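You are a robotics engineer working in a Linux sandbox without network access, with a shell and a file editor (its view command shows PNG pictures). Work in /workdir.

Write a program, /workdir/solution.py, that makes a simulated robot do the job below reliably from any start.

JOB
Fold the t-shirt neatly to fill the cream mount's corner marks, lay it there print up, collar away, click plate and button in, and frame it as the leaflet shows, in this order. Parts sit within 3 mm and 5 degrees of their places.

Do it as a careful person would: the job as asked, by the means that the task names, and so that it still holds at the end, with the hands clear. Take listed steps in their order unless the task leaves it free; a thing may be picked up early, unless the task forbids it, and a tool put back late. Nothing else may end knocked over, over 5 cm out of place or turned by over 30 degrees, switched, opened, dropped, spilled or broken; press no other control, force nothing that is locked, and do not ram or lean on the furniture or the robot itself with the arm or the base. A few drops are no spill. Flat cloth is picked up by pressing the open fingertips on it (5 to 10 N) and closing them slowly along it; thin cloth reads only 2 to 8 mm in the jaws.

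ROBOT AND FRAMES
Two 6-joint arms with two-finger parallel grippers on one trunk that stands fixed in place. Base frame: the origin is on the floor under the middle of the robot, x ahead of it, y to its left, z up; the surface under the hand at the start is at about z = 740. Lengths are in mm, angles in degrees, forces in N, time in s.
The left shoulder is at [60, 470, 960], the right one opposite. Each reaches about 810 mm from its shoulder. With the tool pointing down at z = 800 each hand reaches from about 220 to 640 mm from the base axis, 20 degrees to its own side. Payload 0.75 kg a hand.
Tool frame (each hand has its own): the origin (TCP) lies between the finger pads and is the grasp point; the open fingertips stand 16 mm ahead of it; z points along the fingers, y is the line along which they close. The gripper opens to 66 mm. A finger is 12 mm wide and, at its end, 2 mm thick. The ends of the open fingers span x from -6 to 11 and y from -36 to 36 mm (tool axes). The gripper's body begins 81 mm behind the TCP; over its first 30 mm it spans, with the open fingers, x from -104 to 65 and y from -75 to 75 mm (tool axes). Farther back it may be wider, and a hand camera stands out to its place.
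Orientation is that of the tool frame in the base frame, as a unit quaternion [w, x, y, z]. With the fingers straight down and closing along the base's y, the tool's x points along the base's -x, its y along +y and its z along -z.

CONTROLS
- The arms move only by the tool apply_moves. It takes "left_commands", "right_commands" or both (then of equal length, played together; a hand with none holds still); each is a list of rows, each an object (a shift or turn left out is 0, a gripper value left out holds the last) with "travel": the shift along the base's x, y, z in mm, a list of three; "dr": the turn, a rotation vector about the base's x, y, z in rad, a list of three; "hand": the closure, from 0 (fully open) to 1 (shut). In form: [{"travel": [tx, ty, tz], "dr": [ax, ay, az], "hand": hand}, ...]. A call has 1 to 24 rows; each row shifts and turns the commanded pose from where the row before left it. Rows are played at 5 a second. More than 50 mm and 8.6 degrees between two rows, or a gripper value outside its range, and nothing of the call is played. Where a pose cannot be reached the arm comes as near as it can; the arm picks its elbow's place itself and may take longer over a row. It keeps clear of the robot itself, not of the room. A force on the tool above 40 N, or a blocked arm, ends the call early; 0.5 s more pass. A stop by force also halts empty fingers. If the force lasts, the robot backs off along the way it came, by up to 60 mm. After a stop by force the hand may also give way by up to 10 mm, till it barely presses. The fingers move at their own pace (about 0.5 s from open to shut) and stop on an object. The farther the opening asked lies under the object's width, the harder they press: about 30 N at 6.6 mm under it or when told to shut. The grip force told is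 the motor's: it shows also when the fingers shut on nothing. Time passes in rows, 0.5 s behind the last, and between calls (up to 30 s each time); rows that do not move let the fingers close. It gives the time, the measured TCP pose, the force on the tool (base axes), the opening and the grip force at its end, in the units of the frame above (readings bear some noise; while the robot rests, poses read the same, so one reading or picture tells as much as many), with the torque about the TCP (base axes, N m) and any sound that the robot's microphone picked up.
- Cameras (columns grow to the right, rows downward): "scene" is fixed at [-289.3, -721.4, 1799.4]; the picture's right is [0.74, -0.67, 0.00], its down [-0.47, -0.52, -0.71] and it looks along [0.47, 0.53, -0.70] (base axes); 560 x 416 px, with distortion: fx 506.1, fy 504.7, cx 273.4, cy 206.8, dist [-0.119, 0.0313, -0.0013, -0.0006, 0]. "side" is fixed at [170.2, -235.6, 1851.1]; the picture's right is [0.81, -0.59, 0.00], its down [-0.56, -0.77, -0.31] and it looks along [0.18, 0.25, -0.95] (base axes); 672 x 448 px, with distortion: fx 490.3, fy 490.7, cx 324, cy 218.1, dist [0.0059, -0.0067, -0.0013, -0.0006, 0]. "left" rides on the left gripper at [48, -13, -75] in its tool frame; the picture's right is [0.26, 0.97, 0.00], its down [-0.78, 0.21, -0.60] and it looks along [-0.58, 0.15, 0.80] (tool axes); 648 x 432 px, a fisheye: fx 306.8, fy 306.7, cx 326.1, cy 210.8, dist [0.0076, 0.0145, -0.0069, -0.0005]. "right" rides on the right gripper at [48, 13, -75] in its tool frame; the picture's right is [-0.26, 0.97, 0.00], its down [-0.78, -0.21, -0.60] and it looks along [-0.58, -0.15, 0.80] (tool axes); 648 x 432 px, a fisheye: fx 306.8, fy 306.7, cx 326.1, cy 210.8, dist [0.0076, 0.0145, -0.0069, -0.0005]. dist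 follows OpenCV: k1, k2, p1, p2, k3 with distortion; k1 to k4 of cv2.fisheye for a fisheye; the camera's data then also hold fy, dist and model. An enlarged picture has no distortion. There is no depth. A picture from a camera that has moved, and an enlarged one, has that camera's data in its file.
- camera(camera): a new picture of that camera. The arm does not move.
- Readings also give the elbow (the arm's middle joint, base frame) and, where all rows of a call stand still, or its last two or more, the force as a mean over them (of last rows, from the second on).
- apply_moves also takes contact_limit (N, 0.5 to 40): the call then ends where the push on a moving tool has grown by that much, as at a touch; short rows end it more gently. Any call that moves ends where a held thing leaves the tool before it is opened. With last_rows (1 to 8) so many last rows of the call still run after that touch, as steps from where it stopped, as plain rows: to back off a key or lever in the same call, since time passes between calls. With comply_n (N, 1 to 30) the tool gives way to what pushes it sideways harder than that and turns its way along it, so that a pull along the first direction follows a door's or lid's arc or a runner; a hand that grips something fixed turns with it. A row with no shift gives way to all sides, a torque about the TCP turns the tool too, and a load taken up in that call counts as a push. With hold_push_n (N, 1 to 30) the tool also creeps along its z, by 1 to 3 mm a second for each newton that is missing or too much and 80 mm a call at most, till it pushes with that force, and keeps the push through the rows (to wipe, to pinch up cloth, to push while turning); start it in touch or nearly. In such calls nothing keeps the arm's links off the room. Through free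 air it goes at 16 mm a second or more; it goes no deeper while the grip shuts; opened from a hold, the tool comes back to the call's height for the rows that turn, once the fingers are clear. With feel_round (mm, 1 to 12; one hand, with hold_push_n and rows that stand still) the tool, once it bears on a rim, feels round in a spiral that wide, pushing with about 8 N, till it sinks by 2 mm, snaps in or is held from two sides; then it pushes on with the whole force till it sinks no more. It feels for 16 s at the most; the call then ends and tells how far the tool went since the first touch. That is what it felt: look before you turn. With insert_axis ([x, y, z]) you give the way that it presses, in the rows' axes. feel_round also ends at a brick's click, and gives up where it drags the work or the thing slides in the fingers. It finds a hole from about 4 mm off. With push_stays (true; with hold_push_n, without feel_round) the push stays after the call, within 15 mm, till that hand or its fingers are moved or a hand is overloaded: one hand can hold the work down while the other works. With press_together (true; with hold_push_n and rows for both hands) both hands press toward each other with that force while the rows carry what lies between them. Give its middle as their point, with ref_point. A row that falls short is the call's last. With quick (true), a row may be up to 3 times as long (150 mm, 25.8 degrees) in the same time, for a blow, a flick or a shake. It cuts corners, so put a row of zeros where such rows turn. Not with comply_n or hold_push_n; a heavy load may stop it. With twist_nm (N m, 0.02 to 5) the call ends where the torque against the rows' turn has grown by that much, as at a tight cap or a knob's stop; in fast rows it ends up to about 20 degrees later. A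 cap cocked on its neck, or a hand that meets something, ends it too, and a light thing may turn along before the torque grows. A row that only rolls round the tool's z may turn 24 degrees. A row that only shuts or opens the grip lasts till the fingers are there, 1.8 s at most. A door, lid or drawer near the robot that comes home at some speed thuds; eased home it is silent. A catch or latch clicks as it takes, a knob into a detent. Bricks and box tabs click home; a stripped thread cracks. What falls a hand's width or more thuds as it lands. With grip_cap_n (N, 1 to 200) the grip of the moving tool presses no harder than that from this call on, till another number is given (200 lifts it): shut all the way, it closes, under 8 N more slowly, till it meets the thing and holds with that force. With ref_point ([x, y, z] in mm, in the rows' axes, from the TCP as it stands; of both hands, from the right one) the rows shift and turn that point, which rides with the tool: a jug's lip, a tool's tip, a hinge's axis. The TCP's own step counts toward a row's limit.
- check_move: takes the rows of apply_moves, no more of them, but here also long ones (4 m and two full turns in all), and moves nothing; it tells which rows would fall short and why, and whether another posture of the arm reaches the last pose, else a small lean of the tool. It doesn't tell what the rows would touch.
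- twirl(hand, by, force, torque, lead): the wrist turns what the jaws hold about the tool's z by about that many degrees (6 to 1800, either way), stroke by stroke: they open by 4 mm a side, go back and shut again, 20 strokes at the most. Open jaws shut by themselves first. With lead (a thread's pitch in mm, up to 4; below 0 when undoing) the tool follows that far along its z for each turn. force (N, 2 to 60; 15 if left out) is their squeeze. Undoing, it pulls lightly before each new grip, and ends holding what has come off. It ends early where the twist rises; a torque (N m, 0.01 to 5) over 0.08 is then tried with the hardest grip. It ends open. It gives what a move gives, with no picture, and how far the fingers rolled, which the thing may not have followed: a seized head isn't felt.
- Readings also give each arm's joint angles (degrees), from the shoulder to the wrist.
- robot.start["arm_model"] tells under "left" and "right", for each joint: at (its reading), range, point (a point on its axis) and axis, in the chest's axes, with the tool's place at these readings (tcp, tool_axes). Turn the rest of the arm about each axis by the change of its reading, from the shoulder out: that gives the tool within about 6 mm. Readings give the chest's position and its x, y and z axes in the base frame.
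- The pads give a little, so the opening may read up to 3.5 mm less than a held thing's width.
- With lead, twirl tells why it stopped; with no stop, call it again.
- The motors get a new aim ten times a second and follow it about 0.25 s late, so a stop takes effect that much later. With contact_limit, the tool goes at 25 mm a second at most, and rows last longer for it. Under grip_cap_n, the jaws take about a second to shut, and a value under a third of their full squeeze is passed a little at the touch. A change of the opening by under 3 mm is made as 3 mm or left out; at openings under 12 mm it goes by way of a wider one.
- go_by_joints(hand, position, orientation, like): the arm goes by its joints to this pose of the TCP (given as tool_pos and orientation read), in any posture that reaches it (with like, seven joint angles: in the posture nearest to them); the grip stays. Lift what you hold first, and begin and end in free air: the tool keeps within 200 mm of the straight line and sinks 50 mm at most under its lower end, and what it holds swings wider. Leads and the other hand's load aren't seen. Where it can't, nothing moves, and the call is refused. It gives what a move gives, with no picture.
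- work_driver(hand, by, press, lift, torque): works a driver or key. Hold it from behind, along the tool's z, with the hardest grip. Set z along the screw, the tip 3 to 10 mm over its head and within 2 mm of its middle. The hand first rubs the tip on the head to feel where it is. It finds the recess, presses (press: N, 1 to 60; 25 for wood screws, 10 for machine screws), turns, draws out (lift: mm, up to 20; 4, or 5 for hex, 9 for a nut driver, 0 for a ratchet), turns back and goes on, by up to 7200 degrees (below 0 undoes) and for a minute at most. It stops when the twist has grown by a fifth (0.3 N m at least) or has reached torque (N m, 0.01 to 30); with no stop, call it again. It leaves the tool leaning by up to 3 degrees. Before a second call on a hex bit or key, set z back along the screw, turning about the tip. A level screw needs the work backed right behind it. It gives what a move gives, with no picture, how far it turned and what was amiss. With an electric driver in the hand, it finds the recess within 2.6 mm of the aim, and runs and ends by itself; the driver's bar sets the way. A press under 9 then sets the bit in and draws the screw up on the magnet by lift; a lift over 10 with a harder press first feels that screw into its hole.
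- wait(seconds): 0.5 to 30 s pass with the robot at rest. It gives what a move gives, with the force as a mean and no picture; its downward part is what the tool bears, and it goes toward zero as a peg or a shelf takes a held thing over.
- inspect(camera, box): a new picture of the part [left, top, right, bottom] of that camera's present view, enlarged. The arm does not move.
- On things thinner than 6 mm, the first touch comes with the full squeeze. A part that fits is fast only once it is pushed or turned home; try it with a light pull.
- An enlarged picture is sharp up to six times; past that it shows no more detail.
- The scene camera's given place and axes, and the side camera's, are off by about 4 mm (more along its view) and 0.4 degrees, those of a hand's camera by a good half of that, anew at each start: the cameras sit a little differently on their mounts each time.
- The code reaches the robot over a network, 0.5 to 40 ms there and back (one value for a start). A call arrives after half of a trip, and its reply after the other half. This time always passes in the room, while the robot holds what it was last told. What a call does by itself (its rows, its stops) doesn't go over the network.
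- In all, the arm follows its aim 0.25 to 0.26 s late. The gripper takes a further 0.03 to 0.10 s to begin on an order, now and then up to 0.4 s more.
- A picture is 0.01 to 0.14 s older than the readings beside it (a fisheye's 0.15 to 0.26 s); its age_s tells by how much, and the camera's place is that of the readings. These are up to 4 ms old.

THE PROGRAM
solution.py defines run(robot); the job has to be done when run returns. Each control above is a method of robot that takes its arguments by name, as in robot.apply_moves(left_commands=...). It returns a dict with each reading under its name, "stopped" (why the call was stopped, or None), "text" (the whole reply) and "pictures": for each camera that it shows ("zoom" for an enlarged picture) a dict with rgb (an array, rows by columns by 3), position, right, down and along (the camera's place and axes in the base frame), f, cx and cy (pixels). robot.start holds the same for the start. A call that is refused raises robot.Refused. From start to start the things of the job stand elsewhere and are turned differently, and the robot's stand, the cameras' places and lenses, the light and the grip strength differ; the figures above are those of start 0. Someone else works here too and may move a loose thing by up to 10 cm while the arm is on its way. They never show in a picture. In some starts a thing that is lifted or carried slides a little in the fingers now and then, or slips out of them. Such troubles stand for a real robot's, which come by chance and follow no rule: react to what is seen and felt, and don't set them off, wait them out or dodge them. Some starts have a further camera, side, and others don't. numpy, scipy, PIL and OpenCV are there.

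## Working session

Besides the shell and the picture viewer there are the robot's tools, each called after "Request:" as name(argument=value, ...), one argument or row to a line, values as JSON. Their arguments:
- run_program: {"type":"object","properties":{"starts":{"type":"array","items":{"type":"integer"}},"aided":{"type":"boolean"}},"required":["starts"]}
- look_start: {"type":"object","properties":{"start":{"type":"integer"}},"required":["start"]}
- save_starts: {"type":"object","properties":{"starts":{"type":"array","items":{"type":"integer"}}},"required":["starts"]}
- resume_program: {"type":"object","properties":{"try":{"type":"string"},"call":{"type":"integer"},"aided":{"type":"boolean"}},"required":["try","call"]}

Start 0 reads:
time_s: 0.0
left_tool_pos: [273.0, 97.2, 1063.4]
left_orientation: [-0.006, 0.001, 1.0, 0.01]
left_contact_force: [-0.3, 0.9, -0.7]
left_ft_torque: [-0.03, -0.03, 0.0]
left_finger_gap: 65.9
left_gripper_force: 0.1
left_joint angles: [60.2, 15.1, 0.0, 69.4, 0.1, 96.9, 60.1]
left_elbow: [126.9, 352.0, 1233.9]
right_tool_pos: [320.3, -147.4, 998.9]
right_orientation: [-0.007, -0.003, 1.0, -0.009]
right_contact_force: [-0.2, -0.3, 0.7]
right_ft_torque: [0.02, -0.04, -0.02]
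right_finger_gap: 65.9
right_gripper_force: 0.1
right_joint angles: [51.1, 12.2, 0.0, 85.8, 0.0, 83.2, 50.7]
right_elbow: [137.0, -374.8, 1241.0]
chest position: [-0.1, 0.1, 960.1]
chest axes: [[1.0, 0.0004, 0.0], [-0.0004, 1.0, 0.0], [0.0, 0.0, 1.0]]
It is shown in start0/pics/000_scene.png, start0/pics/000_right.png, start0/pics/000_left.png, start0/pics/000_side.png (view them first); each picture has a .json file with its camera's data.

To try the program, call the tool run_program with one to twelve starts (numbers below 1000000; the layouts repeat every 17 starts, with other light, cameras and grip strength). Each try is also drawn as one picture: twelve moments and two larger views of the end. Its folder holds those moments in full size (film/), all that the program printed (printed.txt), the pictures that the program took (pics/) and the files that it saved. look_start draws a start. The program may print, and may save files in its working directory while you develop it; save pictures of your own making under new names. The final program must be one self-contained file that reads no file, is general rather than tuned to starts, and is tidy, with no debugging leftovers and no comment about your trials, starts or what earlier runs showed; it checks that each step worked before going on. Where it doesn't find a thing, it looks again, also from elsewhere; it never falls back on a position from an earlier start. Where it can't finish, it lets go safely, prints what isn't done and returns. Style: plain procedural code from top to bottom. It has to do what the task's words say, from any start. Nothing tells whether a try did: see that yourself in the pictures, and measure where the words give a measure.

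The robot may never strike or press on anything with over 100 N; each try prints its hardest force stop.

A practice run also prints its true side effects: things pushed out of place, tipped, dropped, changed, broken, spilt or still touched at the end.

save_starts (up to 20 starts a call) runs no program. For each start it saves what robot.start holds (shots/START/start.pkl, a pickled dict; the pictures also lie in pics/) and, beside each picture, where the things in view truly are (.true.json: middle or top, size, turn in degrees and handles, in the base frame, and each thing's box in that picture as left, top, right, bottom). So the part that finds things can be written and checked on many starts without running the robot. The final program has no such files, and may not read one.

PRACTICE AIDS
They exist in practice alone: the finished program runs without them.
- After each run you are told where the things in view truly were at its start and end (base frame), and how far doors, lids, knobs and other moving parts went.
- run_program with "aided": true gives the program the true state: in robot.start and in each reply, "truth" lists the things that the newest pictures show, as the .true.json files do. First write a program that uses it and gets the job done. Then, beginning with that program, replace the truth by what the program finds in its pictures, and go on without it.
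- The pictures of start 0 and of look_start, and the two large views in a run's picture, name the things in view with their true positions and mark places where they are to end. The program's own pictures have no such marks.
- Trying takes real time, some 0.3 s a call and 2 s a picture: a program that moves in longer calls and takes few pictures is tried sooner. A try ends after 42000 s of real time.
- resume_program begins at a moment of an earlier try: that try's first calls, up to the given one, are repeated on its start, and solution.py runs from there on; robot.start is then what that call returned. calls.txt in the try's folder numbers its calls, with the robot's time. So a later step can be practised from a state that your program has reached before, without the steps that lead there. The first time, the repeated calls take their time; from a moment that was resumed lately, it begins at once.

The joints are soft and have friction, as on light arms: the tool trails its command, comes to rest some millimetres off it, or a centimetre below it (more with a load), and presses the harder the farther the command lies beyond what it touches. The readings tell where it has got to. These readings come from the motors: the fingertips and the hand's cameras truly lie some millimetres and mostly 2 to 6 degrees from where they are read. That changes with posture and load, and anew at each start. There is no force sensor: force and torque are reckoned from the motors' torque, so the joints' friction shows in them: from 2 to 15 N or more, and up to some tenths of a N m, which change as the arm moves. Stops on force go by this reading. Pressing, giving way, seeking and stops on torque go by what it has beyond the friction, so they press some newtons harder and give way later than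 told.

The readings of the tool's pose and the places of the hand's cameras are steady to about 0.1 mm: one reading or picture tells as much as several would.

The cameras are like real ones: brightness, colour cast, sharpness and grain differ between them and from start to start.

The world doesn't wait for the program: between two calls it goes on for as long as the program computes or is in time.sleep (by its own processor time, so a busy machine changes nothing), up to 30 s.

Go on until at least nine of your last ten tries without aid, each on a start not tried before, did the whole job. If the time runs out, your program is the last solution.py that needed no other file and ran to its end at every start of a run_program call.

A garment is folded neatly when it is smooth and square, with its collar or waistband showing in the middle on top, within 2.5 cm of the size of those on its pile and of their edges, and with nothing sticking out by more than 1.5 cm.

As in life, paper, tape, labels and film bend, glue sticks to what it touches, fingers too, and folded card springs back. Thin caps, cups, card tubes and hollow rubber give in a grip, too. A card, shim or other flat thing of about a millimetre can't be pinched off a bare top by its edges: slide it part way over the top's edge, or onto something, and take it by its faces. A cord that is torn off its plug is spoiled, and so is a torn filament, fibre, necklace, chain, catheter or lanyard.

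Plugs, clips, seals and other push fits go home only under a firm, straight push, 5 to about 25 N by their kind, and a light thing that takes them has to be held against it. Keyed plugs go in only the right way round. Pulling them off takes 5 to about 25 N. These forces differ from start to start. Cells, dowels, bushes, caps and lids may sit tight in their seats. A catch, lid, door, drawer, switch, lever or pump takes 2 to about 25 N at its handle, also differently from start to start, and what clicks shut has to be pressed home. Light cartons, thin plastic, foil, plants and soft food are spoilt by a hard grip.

```bash
cd /workdir; ls -laR . | head -50; cat start0/pics/*.json; nproc; free -g; python3 --version
```

```text
.:
total 16
drwxr-xr-x  4 agent agent 4096 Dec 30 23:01 .
drwxr-xr-x 22 root  root  4096 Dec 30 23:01 ..
drwxr-xr-x  2 agent agent 4096 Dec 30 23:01 pics
drwxr-xr-x  3 agent agent 4096 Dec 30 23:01 start0

./pics:
total 8
drwxr-xr-x 2 agent agent 4096 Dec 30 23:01 .
drwxr-xr-x 4 agent agent 4096 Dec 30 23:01 ..

./start0:
total 12
drwxr-xr-x 3 agent agent 4096 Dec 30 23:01 .
drwxr-xr-x 4 agent agent 4096 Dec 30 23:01 ..
drwxr-xr-x 2 agent agent 4096 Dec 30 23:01 pics

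./start0/pics:
total 1440
drwxr-xr-x 2 agent agent   4096 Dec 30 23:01 .
drwxr-xr-x 3 agent agent   4096 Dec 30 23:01 ..
-rw-r--r-- 1 agent agent    269 Jan  1  1970 000_left.json
-rw-r--r-- 1 agent agent 349267 Jan  1  1970 000_left.png
-rw-r--r-- 1 agent agent    276 Jan  1  1970 000_right.json
-rw-r--r-- 1 agent agent 365292 Jan  1  1970 000_right.png
-rw-r--r-- 1 agent agent    277 Jan  1  1970 000_scene.json
-rw-r--r-- 1 agent agent 349934 Jan  1  1970 000_scene.png
-rw-r--r-- 1 agent agent    271 Jan  1  1970 000_side.json
-rw-r--r-- 1 agent agent 374333 Jan  1  1970 000_side.png
{"position": [226.6, 83.3, 1139.1], "right": [-0.253, 0.9672, 0.0223], "down": [0.783, 0.1912, 0.592], "along": [0.5683, 0.1673, -0.8056], "f": 306.8, "cx": 326.1, "cy": 210.8, "fy": 306.7, "dist": [0.0076, 0.0145, -0.0069, -0.0005], "model": "fisheye", "age_s": 0.233}{"position": [273.3, -134.2, 1074.2], "right": [0.2511, 0.9677, -0.0185], "down": [0.7838, -0.1922, 0.5905], "along": [0.5679, -0.1628, -0.8068], "f": 306.8, "cx": 326.1, "cy": 210.8, "fy": 306.7, "dist": [0.0076, 0.0145, -0.0069, -0.0005], "model": "fisheye", "age_s": 0.233}{"position": [-289.3, -721.4, 1799.4], "right": [0.7443, -0.6679, 0.0], "down": [-0.4706, -0.5245, -0.7096], "along": [0.4739, 0.5281, -0.7047], "f": 506.1, "cx": 273.4, "cy": 206.8, "fy": 504.7, "dist": [-0.119, 0.0313, -0.0013, -0.0006, 0], "model": "radial", "age_s": 0.128}{"position": [170.2, -235.6, 1851.1], "right": [0.8087, -0.5882, 0.0], "down": [-0.56, -0.7699, -0.306], "along": [0.18, 0.2475, -0.952], "f": 490.3, "cx": 324.0, "cy": 218.1, "fy": 490.7, "dist": [0.0059, -0.0067, -0.0013, -0.0006, 0], "model": "radial", "age_s": 0.113}2
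               total        used        free      shared  buff/cache   available
Mem:               3           0           3           0           0           3
Swap:              0           0           0
Python 3.13.15
```

View /workdir/start0/pics/000_scene.png

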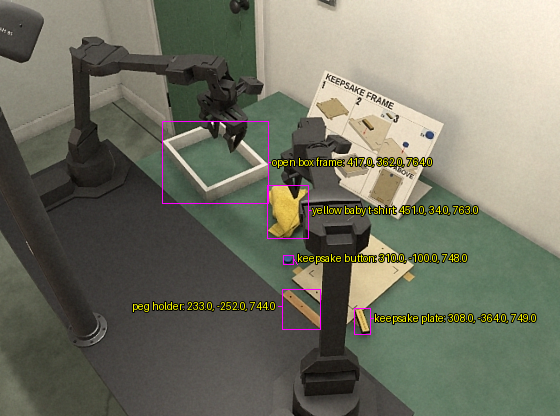

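View /workdir/start0/pics/000_side.png

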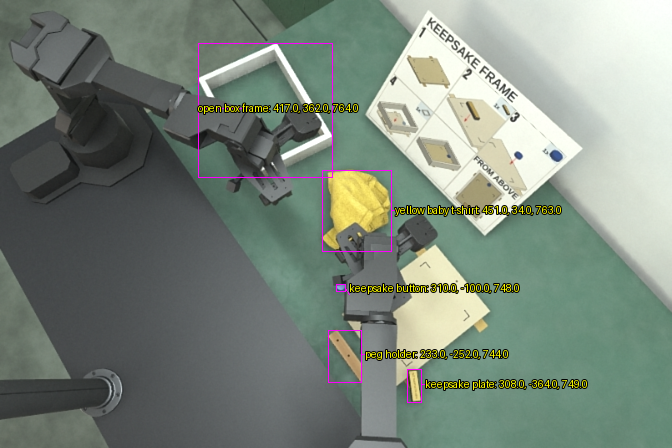

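View /workdir/start0/pics/000_left.png

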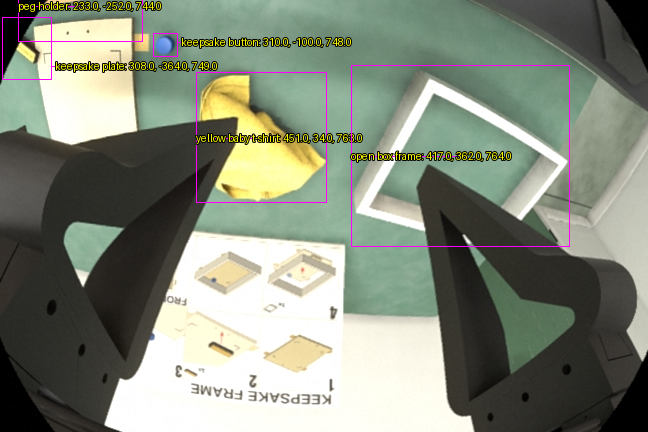

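View /workdir/start0/pics/000_right.png

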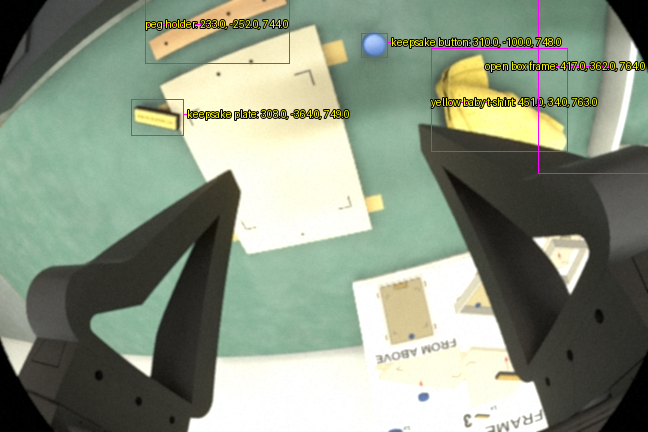

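Request:
save_starts(
  starts=[0,1,2,3,4,5,6,7,8,9,10,11,12,13,14,15,16],
)

```text
shots/0: start.pkl, pics/000_scene.true.json, pics/000_right.true.json, pics/000_left.true.json, pics/000_side.true.json
shots/1: start.pkl, pics/000_scene.true.json, pics/000_right.true.json, pics/000_left.true.json, pics/000_side.true.json
shots/2: start.pkl, pics/000_scene.true.json, pics/000_right.true.json, pics/000_left.true.json, pics/000_side.true.json
shots/3: start.pkl, pics/000_scene.true.json, pics/000_right.true.json, pics/000_left.true.json, pics/000_side.true.json
shots/4: start.pkl, pics/000_scene.true.json, pics/000_right.true.json, pics/000_left.true.json, pics/000_side.true.json
shots/5: start.pkl, pics/000_scene.true.json, pics/000_right.true.json, pics/000_left.true.json, pics/000_side.true.json
shots/6: start.pkl, pics/000_scene.true.json, pics/000_right.true.json, pics/000_left.true.json, pics/000_side.true.json
shots/7: start.pkl, pics/000_scene.true.json, pics/000_right.true.json, pics/000_left.true.json, pics/000_side.true.json
shots/8: start.pkl, pics/000_scene.true.json, pics/000_right.true.json, pics/000_left.true.json, pics/000_side.true.json
shots/9: start.pkl, pics/000_scene.true.json, pics/000_right.true.json, pics/000_left.true.json, pics/000_side.true.json
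shots/10: start.pkl, pics/000_scene.true.json, pics/000_right.true.json, pics/000_left.true.json, pics/000_side.true.json
shots/11: start.pkl, pics/000_scene.true.json, pics/000_right.true.json, pics/000_left.true.json, pics/000_side.true.json
shots/12: start.pkl, pics/000_scene.true.json, pics/000_right.true.json, pics/000_left.true.json, pics/000_side.true.json
shots/13: start.pkl, pics/000_scene.true.json, pics/000_right.true.json, pics/000_left.true.json, pics/000_side.true.json
shots/14: start.pkl, pics/000_scene.true.json, pics/000_right.true.json, pics/000_left.true.json, pics/000_side.true.json
shots/15: start.pkl, pics/000_scene.true.json, pics/000_right.true.json, pics/000_left.true.json, pics/000_side.true.json
shots/16: start.pkl, pics/000_scene.true.json, pics/000_right.true.json, pics/000_left.true.json, pics/000_side.true.json
```

```bash
cd /workdir; ls -R shots/0 shots/1; cat shots/0/pics/000_side.true.json; echo; cat shots/0/pics/000_right.true.json; echo; python3 -c "
import pickle
d=pickle.load(open('shots/0/start.pkl','rb'))
for k,v in d.items():
    if k=='pictures':
        for c,p in v.items():
            print(c,{kk:(vv if kk!='rgb' else vv.shape) for kk,vv in p.items()})
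    else: print(k,':',v)
"; pip list 2>/dev/null
```

```text
shots/0:
pics
start.pkl

shots/0/pics:
000_left.json
000_left.png
000_left.true.json
000_right.json
000_right.png
000_right.true.json
000_scene.json
000_scene.png
000_scene.true.json
000_side.json
000_side.png
000_side.true.json

shots/1:
pics
start.pkl

shots/1/pics:
000_left.json
000_left.png
000_left.true.json
000_right.json
000_right.png
000_right.true.json
000_scene.json
000_scene.png
000_scene.true.json
000_side.json
000_side.png
000_side.true.json
{"time_s": 0.0, "things": [{"name": "yellow baby t-shirt", "centre": [451.0, 34.0, 763.0], "corners": [[342.0, 16.0, 748.0], [488.0, -45.0, 742.0], [536.0, 66.0, 748.0], [453.0, 142.0, 743.0]], "top_z": 810.0, "own_corners": [[493.0, -27.0, 775.0], [345.0, 9.0, 742.0], [461.0, 131.0, 741.0], [516.0, -15.0, 767.0]], "lies_open": 0.25, "neck": [504.0, -27.0, 742.0], "box": [322, 170, 391, 251]}, {"name": "open box frame", "centre": [417.0, 362.0, 764.0], "size": [221.0, 301.0, 48.0], "yaw": -8.0, "tilt": 0, "foot_top_z": [740.0, 788.0], "box": [198, 43, 332, 177]}, {"name": "keepsake plate", "centre": [308.0, -364.0, 749.0], "size": [64.0, 20.0, 17.0], "yaw": -121.0, "tilt": 3, "foot_top_z": [739.0, 759.0], "box": [407, 369, 421, 402]}, {"name": "keepsake button", "centre": [310.0, -100.0, 748.0], "size": [24.0, 24.0, 17.0], "yaw": 101.0, "tilt": 0, "foot_top_z": [740.0, 757.0], "box": [336, 284, 345, 291]}, {"name": "peg holder", "centre": [233.0, -252.0, 744.0], "size": [160.0, 24.0, 9.0], "yaw": -90.0, "tilt": 0, "foot_top_z": [740.0, 749.0], "box": [328, 330, 361, 382]}]}
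{"time_s": 0.0, "things": [{"name": "yellow baby t-shirt", "centre": [451.0, 34.0, 763.0], "corners": [[342.0, 16.0, 748.0], [488.0, -45.0, 742.0], [536.0, 66.0, 748.0], [453.0, 142.0, 743.0]], "top_z": 810.0, "own_corners": [[493.0, -27.0, 775.0], [345.0, 9.0, 742.0], [461.0, 131.0, 741.0], [516.0, -15.0, 767.0]], "lies_open": 0.25, "neck": [504.0, -27.0, 742.0], "box": [431, 48, 567, 151]}, {"name": "open box frame", "centre": [417.0, 362.0, 764.0], "size": [221.0, 301.0, 48.0], "yaw": -8.0, "tilt": 0, "foot_top_z": [740.0, 788.0], "box": [538, -41, 679, 173]}, {"name": "keepsake plate", "centre": [308.0, -364.0, 749.0], "size": [64.0, 20.0, 17.0], "yaw": -121.0, "tilt": 3, "foot_top_z": [739.0, 759.0], "box": [131, 99, 183, 135]}, {"name": "keepsake button", "centre": [310.0, -100.0, 748.0], "size": [24.0, 24.0, 17.0], "yaw": 101.0, "tilt": 0, "foot_top_z": [740.0, 757.0], "box": [361, 33, 387, 57]}, {"name": "peg holder", "centre": [233.0, -252.0, 744.0], "size": [160.0, 24.0, 9.0], "yaw": -90.0, "tilt": 0, "foot_top_z": [740.0, 749.0], "box": [145, -18, 289, 63]}]}
stopped : None
text : time_s: 0.0
left_tool_pos: [273.0, 97.2, 1063.4]
left_orientation: [-0.006, 0.001, 1.0, 0.01]
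left_contact_force: [-0.3, 0.9, -0.7]
left_ft_torque: [-0.03, -0.03, 0.0]
left_finger_gap: 65.9
left_gripper_force: 0.1
left_joint angles: [60.2, 15.1, 0.0, 69.4, 0.1, 96.9, 60.1]
left_elbow: [126.9, 352.0, 1233.9]
right_tool_pos: [320.3, -147.4, 998.9]
right_orientation: [-0.007, -0.003, 1.0, -0.009]
right_contact_force: [-0.2, -0.3, 0.7]
right_ft_torque: [0.02, -0.04, -0.02]
right_finger_gap: 65.9
right_gripper_force: 0.1
right_joint angles: [51.1, 12.2, 0.0, 85.8, 0.0, 83.2, 50.7]
right_elbow: [137.0, -374.8, 1241.0]
chest position: [-0.1, 0.1, 960.1]
chest axes: [[1.0, 0.0004, 0.0], [-0.0004, 1.0, 0.0], [0.0, 0.0, 1.0]]
time_s : 0.0
left_tool_pos : [273.0, 97.2, 1063.4]
left_orientation : [-0.006, 0.001, 1.0, 0.01]
left_contact_force : [-0.3, 0.9, -0.7]
left_ft_torque : [-0.03, -0.03, 0.0]
left_finger_gap : 65.9
left_gripper_force : 0.1
left_joint angles : [60.2, 15.1, 0.0, 69.4, 0.1, 96.9, 60.1]
left_elbow : [126.9, 352.0, 1233.9]
right_tool_pos : [320.3, -147.4, 998.9]
right_orientation : [-0.007, -0.003, 1.0, -0.009]
right_contact_force : [-0.2, -0.3, 0.7]
right_ft_torque : [0.02, -0.04, -0.02]
right_finger_gap : 65.9
right_gripper_force : 0.1
right_joint angles : [51.1, 12.2, 0.0, 85.8, 0.0, 83.2, 50.7]
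right_elbow : [137.0, -374.8, 1241.0]
chest position : [-0.1, 0.1, 960.1]
chest axes : [[1.0, 0.0004, 0.0], [-0.0004, 1.0, 0.0], [0.0, 0.0, 1.0]]
scene {'position': array([-289.3, -721.4, 1799.4]), 'right': array([ 0.7443, -0.6679,  0.    ]), 'down': array([-0.4706, -0.5245, -0.7096]), 'along': array([ 0.4739,  0.5281, -0.7047]), 'f': 506.1, 'cx': 273.4, 'cy': 206.8, 'fy': 504.7, 'dist': array([-0.119 ,  0.0313, -0.0013, -0.0006,  0.    ]), 'model': 'radial', 'age_s': 0.128, 'rgb': (416, 560, 3)}
right {'position': array([ 273.3, -134.2, 1074.2]), 'right': array([ 0.2511,  0.9677, -0.0185]), 'down': array([ 0.7838, -0.1922,  0.5905]), 'along': array([ 0.5679, -0.1628, -0.8068]), 'f': 306.8, 'cx': 326.1, 'cy': 210.8, 'fy': 306.7, 'dist': array([ 0.0076,  0.0145, -0.0069, -0.0005]), 'model': 'fisheye', 'age_s': 0.233, 'rgb': (432, 648, 3)}
left {'position': array([ 226.6,   83.3, 1139.1]), 'right': array([-0.253 ,  0.9672,  0.0223]), 'down': array([0.783 , 0.1912, 0.592 ]), 'along': array([ 0.5683,  0.1673, -0.8056]), 'f': 306.8, 'cx': 326.1, 'cy': 210.8, 'fy': 306.7, 'dist': array([ 0.0076,  0.0145, -0.0069, -0.0005]), 'model': 'fisheye', 'age_s': 0.233, 'rgb': (432, 648, 3)}
side {'position': array([ 170.2, -235.6, 1851.1]), 'right': array([ 0.8087, -0.5882,  0.    ]), 'down': array([-0.56  , -0.7699, -0.306 ]), 'along': array([ 0.18  ,  0.2475, -0.952 ]), 'f': 490.3, 'cx': 324.0, 'cy': 218.1, 'fy': 490.7, 'dist': array([ 0.0059, -0.0067, -0.0013, -0.0006,  0.    ]), 'model': 'radial', 'age_s': 0.113, 'rgb': (448, 672, 3)}
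arm_model : {'left': {'at': [60.25, 15.07, 0.0, 69.38, 0.09, 96.88, 60.07], 'range': [[-175.0, 175.0], [-104.0, 70.0], [0.0, 0.0], [2.0, 178.0], [-175.0, 175.0], [-105.0, 126.0], [-175.0, 175.0]], 'point': [[60.0, 470.0, -48.0], [60.0, 470.0, 0.0], [60.0, 470.0, 0.0], [127.2, 352.4, 274.2], [226.0, 179.5, 293.6], [275.4, 93.1, 303.2], [274.1, 95.2, 198.5]], 'axis': [[0.0, 0.0, -1.0], [0.8682, 0.4963, 0.0], [0.0, 0.0, 0.0], [0.8682, 0.4963, 0.0], [-0.494, 0.8641, -0.0968], [0.8682, 0.4961, -0.0016], [0.0129, -0.0193, 0.9997]], 'slides': [False, False, False, False, False, False, False], 'tcp': [272.9, 97.0, 103.5], 'tool_axes': [[-0.9999, 0.0024, 0.0122], [0.0027, 0.9998, 0.0193], [-0.0121, 0.0193, -0.9997]]}, 'right': {'at': [51.08, 12.22, 0.0, 85.8, 0.02, 83.23, 50.73], 'range': [[-175.0, 175.0], [-104.0, 70.0], [0.0, 0.0], [2.0, 178.0], [-175.0, 175.0], [-105.0, 126.0], [-175.0, 175.0]], 'point': [[60.0, -470.0, -48.1], [60.0, -470.0, 0.0], [60.0, -470.0, 0.0], [136.5, -375.3, 280.6], [260.9, -221.2, 252.7], [323.1, -144.2, 238.8], [321.6, -145.9, 134.0]], 'axis': [[0.0, 0.0, 1.0], [-0.778, 0.6282, 0.0], [0.0, 0.0, 0.0], [-0.778, 0.6282, 0.0], [0.6221, 0.7704, -0.1394], [-0.778, 0.6283, 0.0003], [-0.0139, -0.0168, -0.9998]], 'slides': [False, False, False, False, False, False, False], 'tcp': [320.4, -147.5, 39.1], 'tool_axes': [[-0.9999, -0.0051, 0.0132], [-0.0053, 0.9998, -0.0167], [-0.0131, -0.0168, -0.9998]]}}
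```

```bash
cd /workdir; python3 - <<'E'
import pickle, json, numpy as np, cv2, glob
for s in range(17):
    d=pickle.load(open(f'shots/{s}/start.pkl','rb'))
    print(s, list(d['pictures']), {c:p['rgb'].shape[:2] for c,p in d['pictures'].items()}, d['pictures']['scene']['position'], d['left_tool_pos'], d['right_tool_pos'], d['chest position'])
    th={}
    for f in glob.glob(f'shots/{s}/pics/*.true.json'):
        for t in json.load(open(f))['things']: th[t['name']]=t
    for n,t in th.items():
        print('    ',n,{k:v for k,v in t.items() if k in('centre','size','yaw','tilt','lies_open','top_z')})
ims=[]
for s in range(17):
    d=pickle.load(open(f'shots/{s}/start.pkl','rb'))
    im=d['pictures']['scene']['rgb'][:,:,::-1]
    im=cv2.resize(im,(560,416)); cv2.putText(im,str(s),(5,30),0,1,(0,0,255),2)
    ims.append(im)
ims.append(ims[0]*0)
cv2.imwrite('/tmp/a.png',np.vstack([np.hstack(ims[i*3:i*3+3]) for i in range(3)]))
cv2.imwrite('/tmp/b.png',np.vstack([np.hstack(ims[i*3:i*3+3]) for i in range(3,6)]))
E
python3 -m pip list 2>/dev/null; python3 -c "import cv2,scipy,numpy;print(cv2.__version__,scipy.__version__,numpy.__version__)"; which gcc g++ cc clang
```

```text
0 ['scene', 'right', 'left', 'side'] {'scene': (416, 560), 'right': (432, 648), 'left': (432, 648), 'side': (448, 672)} [-289.3 -721.4 1799.4] [273.0, 97.2, 1063.4] [320.3, -147.4, 998.9] [-0.1, 0.1, 960.1]
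     yellow baby t-shirt {'centre': [451.0, 34.0, 763.0], 'top_z': 810.0, 'lies_open': 0.25}
     open box frame {'centre': [417.0, 362.0, 764.0], 'size': [221.0, 301.0, 48.0], 'yaw': -8.0, 'tilt': 0}
     keepsake plate {'centre': [308.0, -364.0, 749.0], 'size': [64.0, 20.0, 17.0], 'yaw': -121.0, 'tilt': 3}
     keepsake button {'centre': [310.0, -100.0, 748.0], 'size': [24.0, 24.0, 17.0], 'yaw': 101.0, 'tilt': 0}
     peg holder {'centre': [233.0, -252.0, 744.0], 'size': [160.0, 24.0, 9.0], 'yaw': -90.0, 'tilt': 0}
1 ['scene', 'right', 'left', 'side'] {'scene': (416, 560), 'right': (432, 648), 'left': (432, 648), 'side': (448, 672)} [ 726.  -453.  1681.4] [384.3, 160.8, 964.9] [314.0, -162.3, 1074.2] [0.2, 0.0, 959.9]
     yellow baby t-shirt {'centre': [513.0, 73.0, 763.0], 'top_z': 810.0, 'lies_open': 0.25}
     open box frame {'centre': [546.0, 376.0, 764.0], 'size': [221.0, 301.0, 48.0], 'yaw': -80.0, 'tilt': 0}
     keepsake plate {'centre': [593.0, -114.0, 748.0], 'size': [64.0, 20.0, 17.0], 'yaw': -100.0, 'tilt': 0}
     keepsake button {'centre': [363.0, -365.0, 748.0], 'size': [24.0, 24.0, 17.0], 'yaw': 170.0, 'tilt': 0}
     peg holder {'centre': [333.0, -253.0, 744.0], 'size': [160.0, 24.0, 9.0], 'yaw': -90.0, 'tilt': 0}
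2 ['scene', 'right', 'left', 'side'] {'scene': (416, 560), 'right': (432, 648), 'left': (432, 648), 'side': (448, 672)} [ 594.6 -684.  1615.8] [349.2, 48.2, 963.6] [361.3, -208.5, 1046.8] [-0.1, -0.2, 960.0]
     yellow baby t-shirt {'centre': [536.0, 28.0, 763.0], 'top_z': 810.0, 'lies_open': 0.25}
     open box frame {'centre': [466.0, 253.0, 764.0], 'size': [221.0, 301.0, 48.0], 'yaw': -93.0, 'tilt': 0}
     keepsake plate {'centre': [317.0, -222.0, 748.0], 'size': [64.0, 20.0, 17.0], 'yaw': 51.0, 'tilt': 0}
     keepsake button {'centre': [371.0, -127.0, 748.0], 'size': [24.0, 24.0, 17.0], 'yaw': -29.0, 'tilt': 0}
     peg holder {'centre': [333.0, -353.0, 744.0], 'size': [160.0, 24.0, 9.0], 'yaw': -90.0, 'tilt': 0}
3 ['scene', 'right', 'left', 'side'] {'scene': (416, 560), 'right': (432, 648), 'left': (432, 648), 'side': (448, 672)} [  48.3 -297.8 1708.6] [310.4, 169.9, 1048.2] [316.4, -159.1, 1087.7] [-0.0, 0.0, 959.9]
     yellow baby t-shirt {'centre': [463.0, 123.0, 763.0], 'top_z': 810.0, 'lies_open': 0.25}
     open box frame {'centre': [541.0, 405.0, 764.0], 'size': [221.0, 301.0, 48.0], 'yaw': -4.0, 'tilt': 0}
     keepsake plate {'centre': [396.0, -79.0, 749.0], 'size': [64.0, 20.0, 17.0], 'yaw': 90.0, 'tilt': 3}
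     keepsake button {'centre': [275.0, -337.0, 748.0], 'size': [24.0, 24.0, 17.0], 'yaw': -88.0, 'tilt': 0}
     peg holder {'centre': [283.0, -203.0, 744.0], 'size': [160.0, 24.0, 9.0], 'yaw': -90.0, 'tilt': 0}
4 ['scene', 'right', 'left', 'side'] {'scene': (416, 560), 'right': (432, 648), 'left': (432, 648), 'side': (448, 672)} [ 365.3 -735.4 1673.2] [394.4, 611.4, 1047.9] [410.3, -328.2, 1046.4] [0.1, 0.2, 960.0]
     yellow baby t-shirt {'centre': [513.0, -127.0, 763.0], 'top_z': 810.0, 'lies_open': 0.25}
     open box frame {'centre': [529.0, 120.0, 764.0], 'size': [221.0, 301.0, 48.0], 'yaw': 92.0, 'tilt': 0}
     keepsake plate {'centre': [473.0, -260.0, 748.0], 'size': [64.0, 20.0, 17.0], 'yaw': -100.0, 'tilt': 0}
     keepsake button {'centre': [317.0, -188.0, 748.0], 'size': [24.0, 24.0, 17.0], 'yaw': -140.0, 'tilt': 0}
     peg holder {'centre': [333.0, -453.0, 744.0], 'size': [160.0, 24.0, 9.0], 'yaw': -90.0, 'tilt': 0}
     leaflet {'centre': [793.0, -271.0, 873.0], 'size': [420.0, 193.0, 265.0], 'yaw': -79.0, 'tilt': 0}
5 ['scene', 'right', 'left', 'side'] {'scene': (416, 560), 'right': (432, 648), 'left': (432, 648), 'side': (448, 672)} [ 145.   735.4 1527.5] [276.5, 86.7, 1078.6] [296.5, -192.9, 1089.7] [-0.1, -0.0, 960.0]
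     yellow baby t-shirt {'centre': [470.0, -33.0, 763.0], 'top_z': 809.0, 'lies_open': 0.26}
     open box frame {'centre': [450.0, 294.0, 764.0], 'size': [221.0, 301.0, 48.0], 'yaw': 5.0, 'tilt': 0}
     keepsake plate {'centre': [409.0, -146.0, 747.0], 'size': [64.0, 20.0, 17.0], 'yaw': -103.0, 'tilt': 38}
     keepsake button {'centre': [318.0, -327.0, 748.0], 'size': [24.0, 24.0, 17.0], 'yaw': 86.0, 'tilt': 33}
     peg holder {'centre': [283.0, -303.0, 744.0], 'size': [160.0, 24.0, 9.0], 'yaw': -90.0, 'tilt': 0}
6 ['scene', 'right', 'left', 'side'] {'scene': (416, 560), 'right': (432, 648), 'left': (432, 648), 'side': (448, 672)} [ 767.6  741.3 1460.3] [339.5, 99.8, 1034.3] [296.4, -193.5, 1086.1] [0.1, 0.1, 960.1]
     yellow baby t-shirt {'centre': [481.0, -27.0, 763.0], 'top_z': 810.0, 'lies_open': 0.25}
     open box frame {'centre': [407.0, 307.0, 764.0], 'size': [221.0, 301.0, 48.0], 'yaw': 6.0, 'tilt': 0}
     keepsake plate {'centre': [336.0, -92.0, 748.0], 'size': [64.0, 20.0, 17.0], 'yaw': -62.0, 'tilt': 0}
     keepsake button {'centre': [340.0, -168.0, 748.0], 'size': [24.0, 24.0, 17.0], 'yaw': 50.0, 'tilt': 0}
     peg holder {'centre': [283.0, -303.0, 744.0], 'size': [160.0, 24.0, 9.0], 'yaw': -90.0, 'tilt': 0}
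     leaflet {'centre': [706.0, -6.0, 873.0], 'size': [420.0, 193.0, 265.0], 'yaw': -88.0, 'tilt': 0}
7 ['scene', 'right', 'left', 'side'] {'scene': (416, 560), 'right': (432, 648), 'left': (432, 648), 'side': (448, 672)} [-151.3  728.1 1864.3] [343.8, 82.2, 995.1] [336.0, -248.7, 1049.4] [0.2, 0.0, 960.0]
     yellow baby t-shirt {'centre': [507.0, -26.0, 763.0], 'top_z': 810.0, 'lies_open': 0.25}
     open box frame {'centre': [484.0, 311.0, 764.0], 'size': [221.0, 301.0, 48.0], 'yaw': -67.0, 'tilt': 0}
     keepsake plate {'centre': [329.0, -140.0, 748.0], 'size': [64.0, 20.0, 17.0], 'yaw': -120.0, 'tilt': 0}
     keepsake button {'centre': [292.0, -430.0, 748.0], 'size': [24.0, 24.0, 17.0], 'yaw': 155.0, 'tilt': 0}
     peg holder {'centre': [283.0, -302.0, 744.0], 'size': [160.0, 24.0, 9.0], 'yaw': -90.0, 'tilt': 0}
8 ['scene', 'right', 'left', 'side'] {'scene': (416, 560), 'right': (432, 648), 'left': (432, 648), 'side': (448, 672)} [ 801.7 -588.5 1682.9] [287.3, -19.0, 962.9] [391.1, -441.5, 1055.5] [0.1, 0.1, 959.9]
     yellow baby t-shirt {'centre': [471.0, -216.0, 763.0], 'top_z': 809.0, 'lies_open': 0.26}
     open box frame {'centre': [428.0, 134.0, 764.0], 'size': [221.0, 301.0, 48.0], 'yaw': 101.0, 'tilt': 0}
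     keepsake plate {'centre': [401.0, -323.0, 748.0], 'size': [64.0, 20.0, 17.0], 'yaw': 39.0, 'tilt': 1}
     keepsake button {'centre': [318.0, -117.0, 748.0], 'size': [24.0, 24.0, 17.0], 'yaw': 48.0, 'tilt': 0}
     peg holder {'centre': [283.0, -503.0, 744.0], 'size': [160.0, 24.0, 9.0], 'yaw': -90.0, 'tilt': 0}
9 ['scene', 'right', 'left', 'side'] {'scene': (416, 560), 'right': (432, 648), 'left': (432, 648), 'side': (448, 672)} [ -33.3  934.4 1747.5] [272.9, 97.2, 1076.1] [324.8, -138.0, 1051.1] [-0.1, 0.0, 960.0]
     yellow baby t-shirt {'centre': [558.0, 34.0, 763.0], 'top_z': 810.0, 'lies_open': 0.25}
     open box frame {'centre': [482.0, 337.0, 764.0], 'size': [221.0, 301.0, 48.0], 'yaw': 70.0, 'tilt': 0}
     keepsake plate {'centre': [387.0, -53.0, 748.0], 'size': [64.0, 20.0, 17.0], 'yaw': -170.0, 'tilt': 0}
     keepsake button {'centre': [286.0, -380.0, 748.0], 'size': [24.0, 24.0, 17.0], 'yaw': -54.0, 'tilt': 0}
     peg holder {'centre': [333.0, -253.0, 744.0], 'size': [160.0, 24.0, 9.0], 'yaw': -90.0, 'tilt': 0}
10 ['scene', 'right', 'left', 'side'] {'scene': (416, 560), 'right': (432, 648), 'left': (432, 648), 'side': (448, 672)} [ 271.1  823.  1477.3] [327.9, 133.5, 1043.3] [330.2, -123.0, 965.3] [-0.1, -0.1, 960.0]
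     yellow baby t-shirt {'centre': [513.0, 73.0, 763.0], 'top_z': 810.0, 'lies_open': 0.25}
     open box frame {'centre': [546.0, 341.0, 764.0], 'size': [221.0, 301.0, 48.0], 'yaw': -75.0, 'tilt': 0}
     keepsake plate {'centre': [371.0, -115.0, 748.0], 'size': [64.0, 20.0, 17.0], 'yaw': 132.0, 'tilt': 0}
     keepsake button {'centre': [515.0, -98.0, 748.0], 'size': [24.0, 24.0, 17.0], 'yaw': 111.0, 'tilt': 0}
     peg holder {'centre': [333.0, -252.0, 744.0], 'size': [160.0, 24.0, 9.0], 'yaw': -90.0, 'tilt': 0}
11 ['scene', 'right', 'left', 'side'] {'scene': (416, 560), 'right': (432, 648), 'left': (432, 648), 'side': (448, 672)} [ 235.  -624.3 1470.5] [321.0, 148.9, 1004.5] [273.7, -91.7, 1060.3] [0.0, 0.0, 959.9]
     yellow baby t-shirt {'centre': [513.0, 73.0, 763.0], 'top_z': 810.0, 'lies_open': 0.25}
     open box frame {'centre': [545.0, 365.0, 764.0], 'size': [221.0, 301.0, 48.0], 'yaw': 120.0, 'tilt': 0}
     keepsake plate {'centre': [546.0, -117.0, 748.0], 'size': [64.0, 20.0, 17.0], 'yaw': 103.0, 'tilt': 0}
     keepsake button {'centre': [343.0, -137.0, 748.0], 'size': [24.0, 24.0, 17.0], 'yaw': 35.0, 'tilt': 0}
     peg holder {'centre': [333.0, -253.0, 744.0], 'size': [160.0, 24.0, 9.0], 'yaw': -90.0, 'tilt': 0}
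12 ['scene', 'right', 'left', 'side'] {'scene': (416, 560), 'right': (432, 648), 'left': (432, 648), 'side': (448, 672)} [-176.6 -393.5 1420.3] [367.2, 199.1, 1028.7] [388.7, -148.9, 964.3] [0.1, 0.1, 960.0]
     yellow baby t-shirt {'centre': [463.0, 123.0, 763.0], 'top_z': 810.0, 'lies_open': 0.25}
     open box frame {'centre': [491.0, 406.0, 764.0], 'size': [221.0, 301.0, 48.0], 'yaw': 97.0, 'tilt': 0}
     keepsake plate {'centre': [543.0, -59.0, 748.0], 'size': [64.0, 20.0, 17.0], 'yaw': 2.0, 'tilt': 0}
     keepsake button {'centre': [302.0, -327.0, 748.0], 'size': [24.0, 24.0, 17.0], 'yaw': -3.0, 'tilt': 0}
     peg holder {'centre': [283.0, -202.0, 744.0], 'size': [160.0, 24.0, 9.0], 'yaw': -90.0, 'tilt': 0}
     leaflet {'centre': [755.0, -4.0, 873.0], 'size': [420.0, 193.0, 265.0], 'yaw': -103.0, 'tilt': 0}
13 ['scene', 'right', 'left', 'side'] {'scene': (416, 560), 'right': (432, 648), 'left': (432, 648), 'side': (448, 672)} [ 795.4 -420.9 1644.8] [342.1, 88.0, 1014.4] [380.7, -169.9, 986.0] [0.2, 0.0, 960.0]
     yellow baby t-shirt {'centre': [463.0, 23.0, 763.0], 'top_z': 810.0, 'lies_open': 0.25}
     open box frame {'centre': [461.0, 260.0, 764.0], 'size': [221.0, 301.0, 48.0], 'yaw': -87.0, 'tilt': 0}
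     keepsake plate {'centre': [362.0, -185.0, 748.0], 'size': [64.0, 20.0, 17.0], 'yaw': -11.0, 'tilt': 0}
     keepsake button {'centre': [306.0, -74.0, 748.0], 'size': [24.0, 24.0, 17.0], 'yaw': -168.0, 'tilt': 0}
     peg holder {'centre': [283.0, -303.0, 744.0], 'size': [160.0, 24.0, 9.0], 'yaw': -90.0, 'tilt': 0}
14 ['scene', 'right', 'left', 'side'] {'scene': (416, 560), 'right': (432, 648), 'left': (432, 648), 'side': (448, 672)} [ -42.2  421.  1816.3] [377.6, 641.2, 957.4] [359.6, -324.7, 1006.5] [0.1, 0.1, 959.8]
     yellow baby t-shirt {'centre': [555.0, -116.0, 763.0], 'top_z': 810.0, 'lies_open': 0.25}
     open box frame {'centre': [553.0, 200.0, 764.0], 'size': [221.0, 301.0, 48.0], 'yaw': -2.0, 'tilt': 0}
     keepsake plate {'centre': [393.0, -148.0, 748.0], 'size': [64.0, 20.0, 17.0], 'yaw': 61.0, 'tilt': 0}
     keepsake button {'centre': [359.0, -270.0, 748.0], 'size': [24.0, 24.0, 17.0], 'yaw': 39.0, 'tilt': 0}
     peg holder {'centre': [383.0, -403.0, 744.0], 'size': [160.0, 24.0, 9.0], 'yaw': -90.0, 'tilt': 0}
15 ['scene', 'right', 'left', 'side'] {'scene': (416, 560), 'right': (432, 648), 'left': (432, 648), 'side': (448, 672)} [ 293.7 -809.3 1397.4] [274.6, 90.6, 1060.6] [267.7, -107.8, 1064.0] [-0.1, 0.1, 959.8]
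     yellow baby t-shirt {'centre': [501.0, -27.0, 763.0], 'top_z': 810.0, 'lies_open': 0.25}
     open box frame {'centre': [515.0, 319.0, 764.0], 'size': [221.0, 301.0, 48.0], 'yaw': -91.0, 'tilt': 0}
     keepsake plate {'centre': [286.0, -33.0, 748.0], 'size': [64.0, 20.0, 17.0], 'yaw': -102.0, 'tilt': 0}
     keepsake button {'centre': [300.0, -129.0, 748.0], 'size': [24.0, 24.0, 17.0], 'yaw': 156.0, 'tilt': 0}
     peg holder {'centre': [283.0, -303.0, 744.0], 'size': [160.0, 24.0, 9.0], 'yaw': -90.0, 'tilt': 0}
16 ['scene', 'right', 'left', 'side'] {'scene': (416, 560), 'right': (432, 648), 'left': (432, 648), 'side': (448, 672)} [ -185.1 -1208.1  1837.9] [343.7, 79.2, 1034.5] [310.4, -170.3, 1083.9] [-0.2, -0.1, 960.0]
     yellow baby t-shirt {'centre': [513.0, 73.0, 763.0], 'top_z': 810.0, 'lies_open': 0.25}
     open box frame {'centre': [556.0, 330.0, 764.0], 'size': [221.0, 301.0, 48.0], 'yaw': 105.0, 'tilt': 0}
     keepsake plate {'centre': [515.0, -100.0, 748.0], 'size': [64.0, 20.0, 17.0], 'yaw': 8.0, 'tilt': 0}
     keepsake button {'centre': [336.0, -375.0, 748.0], 'size': [24.0, 24.0, 17.0], 'yaw': 160.0, 'tilt': 0}
     peg holder {'centre': [333.0, -252.0, 744.0], 'size': [160.0, 24.0, 9.0], 'yaw': -90.0, 'tilt': 0}
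4.12.0 1.16.1 2.3.5which: no gcc in (/usr/local/sbin:/usr/local/bin:/usr/sbin:/usr/bin:/sbin:/bin)
which: no g++ in (/usr/local/sbin:/usr/local/bin:/usr/sbin:/usr/bin:/sbin:/bin)
which: no cc in (/usr/local/sbin:/usr/local/bin:/usr/sbin:/usr/bin:/sbin:/bin)
which: no clang in (/usr/local/sbin:/usr/local/bin:/usr/sbin:/usr/bin:/sbin:/bin)
```

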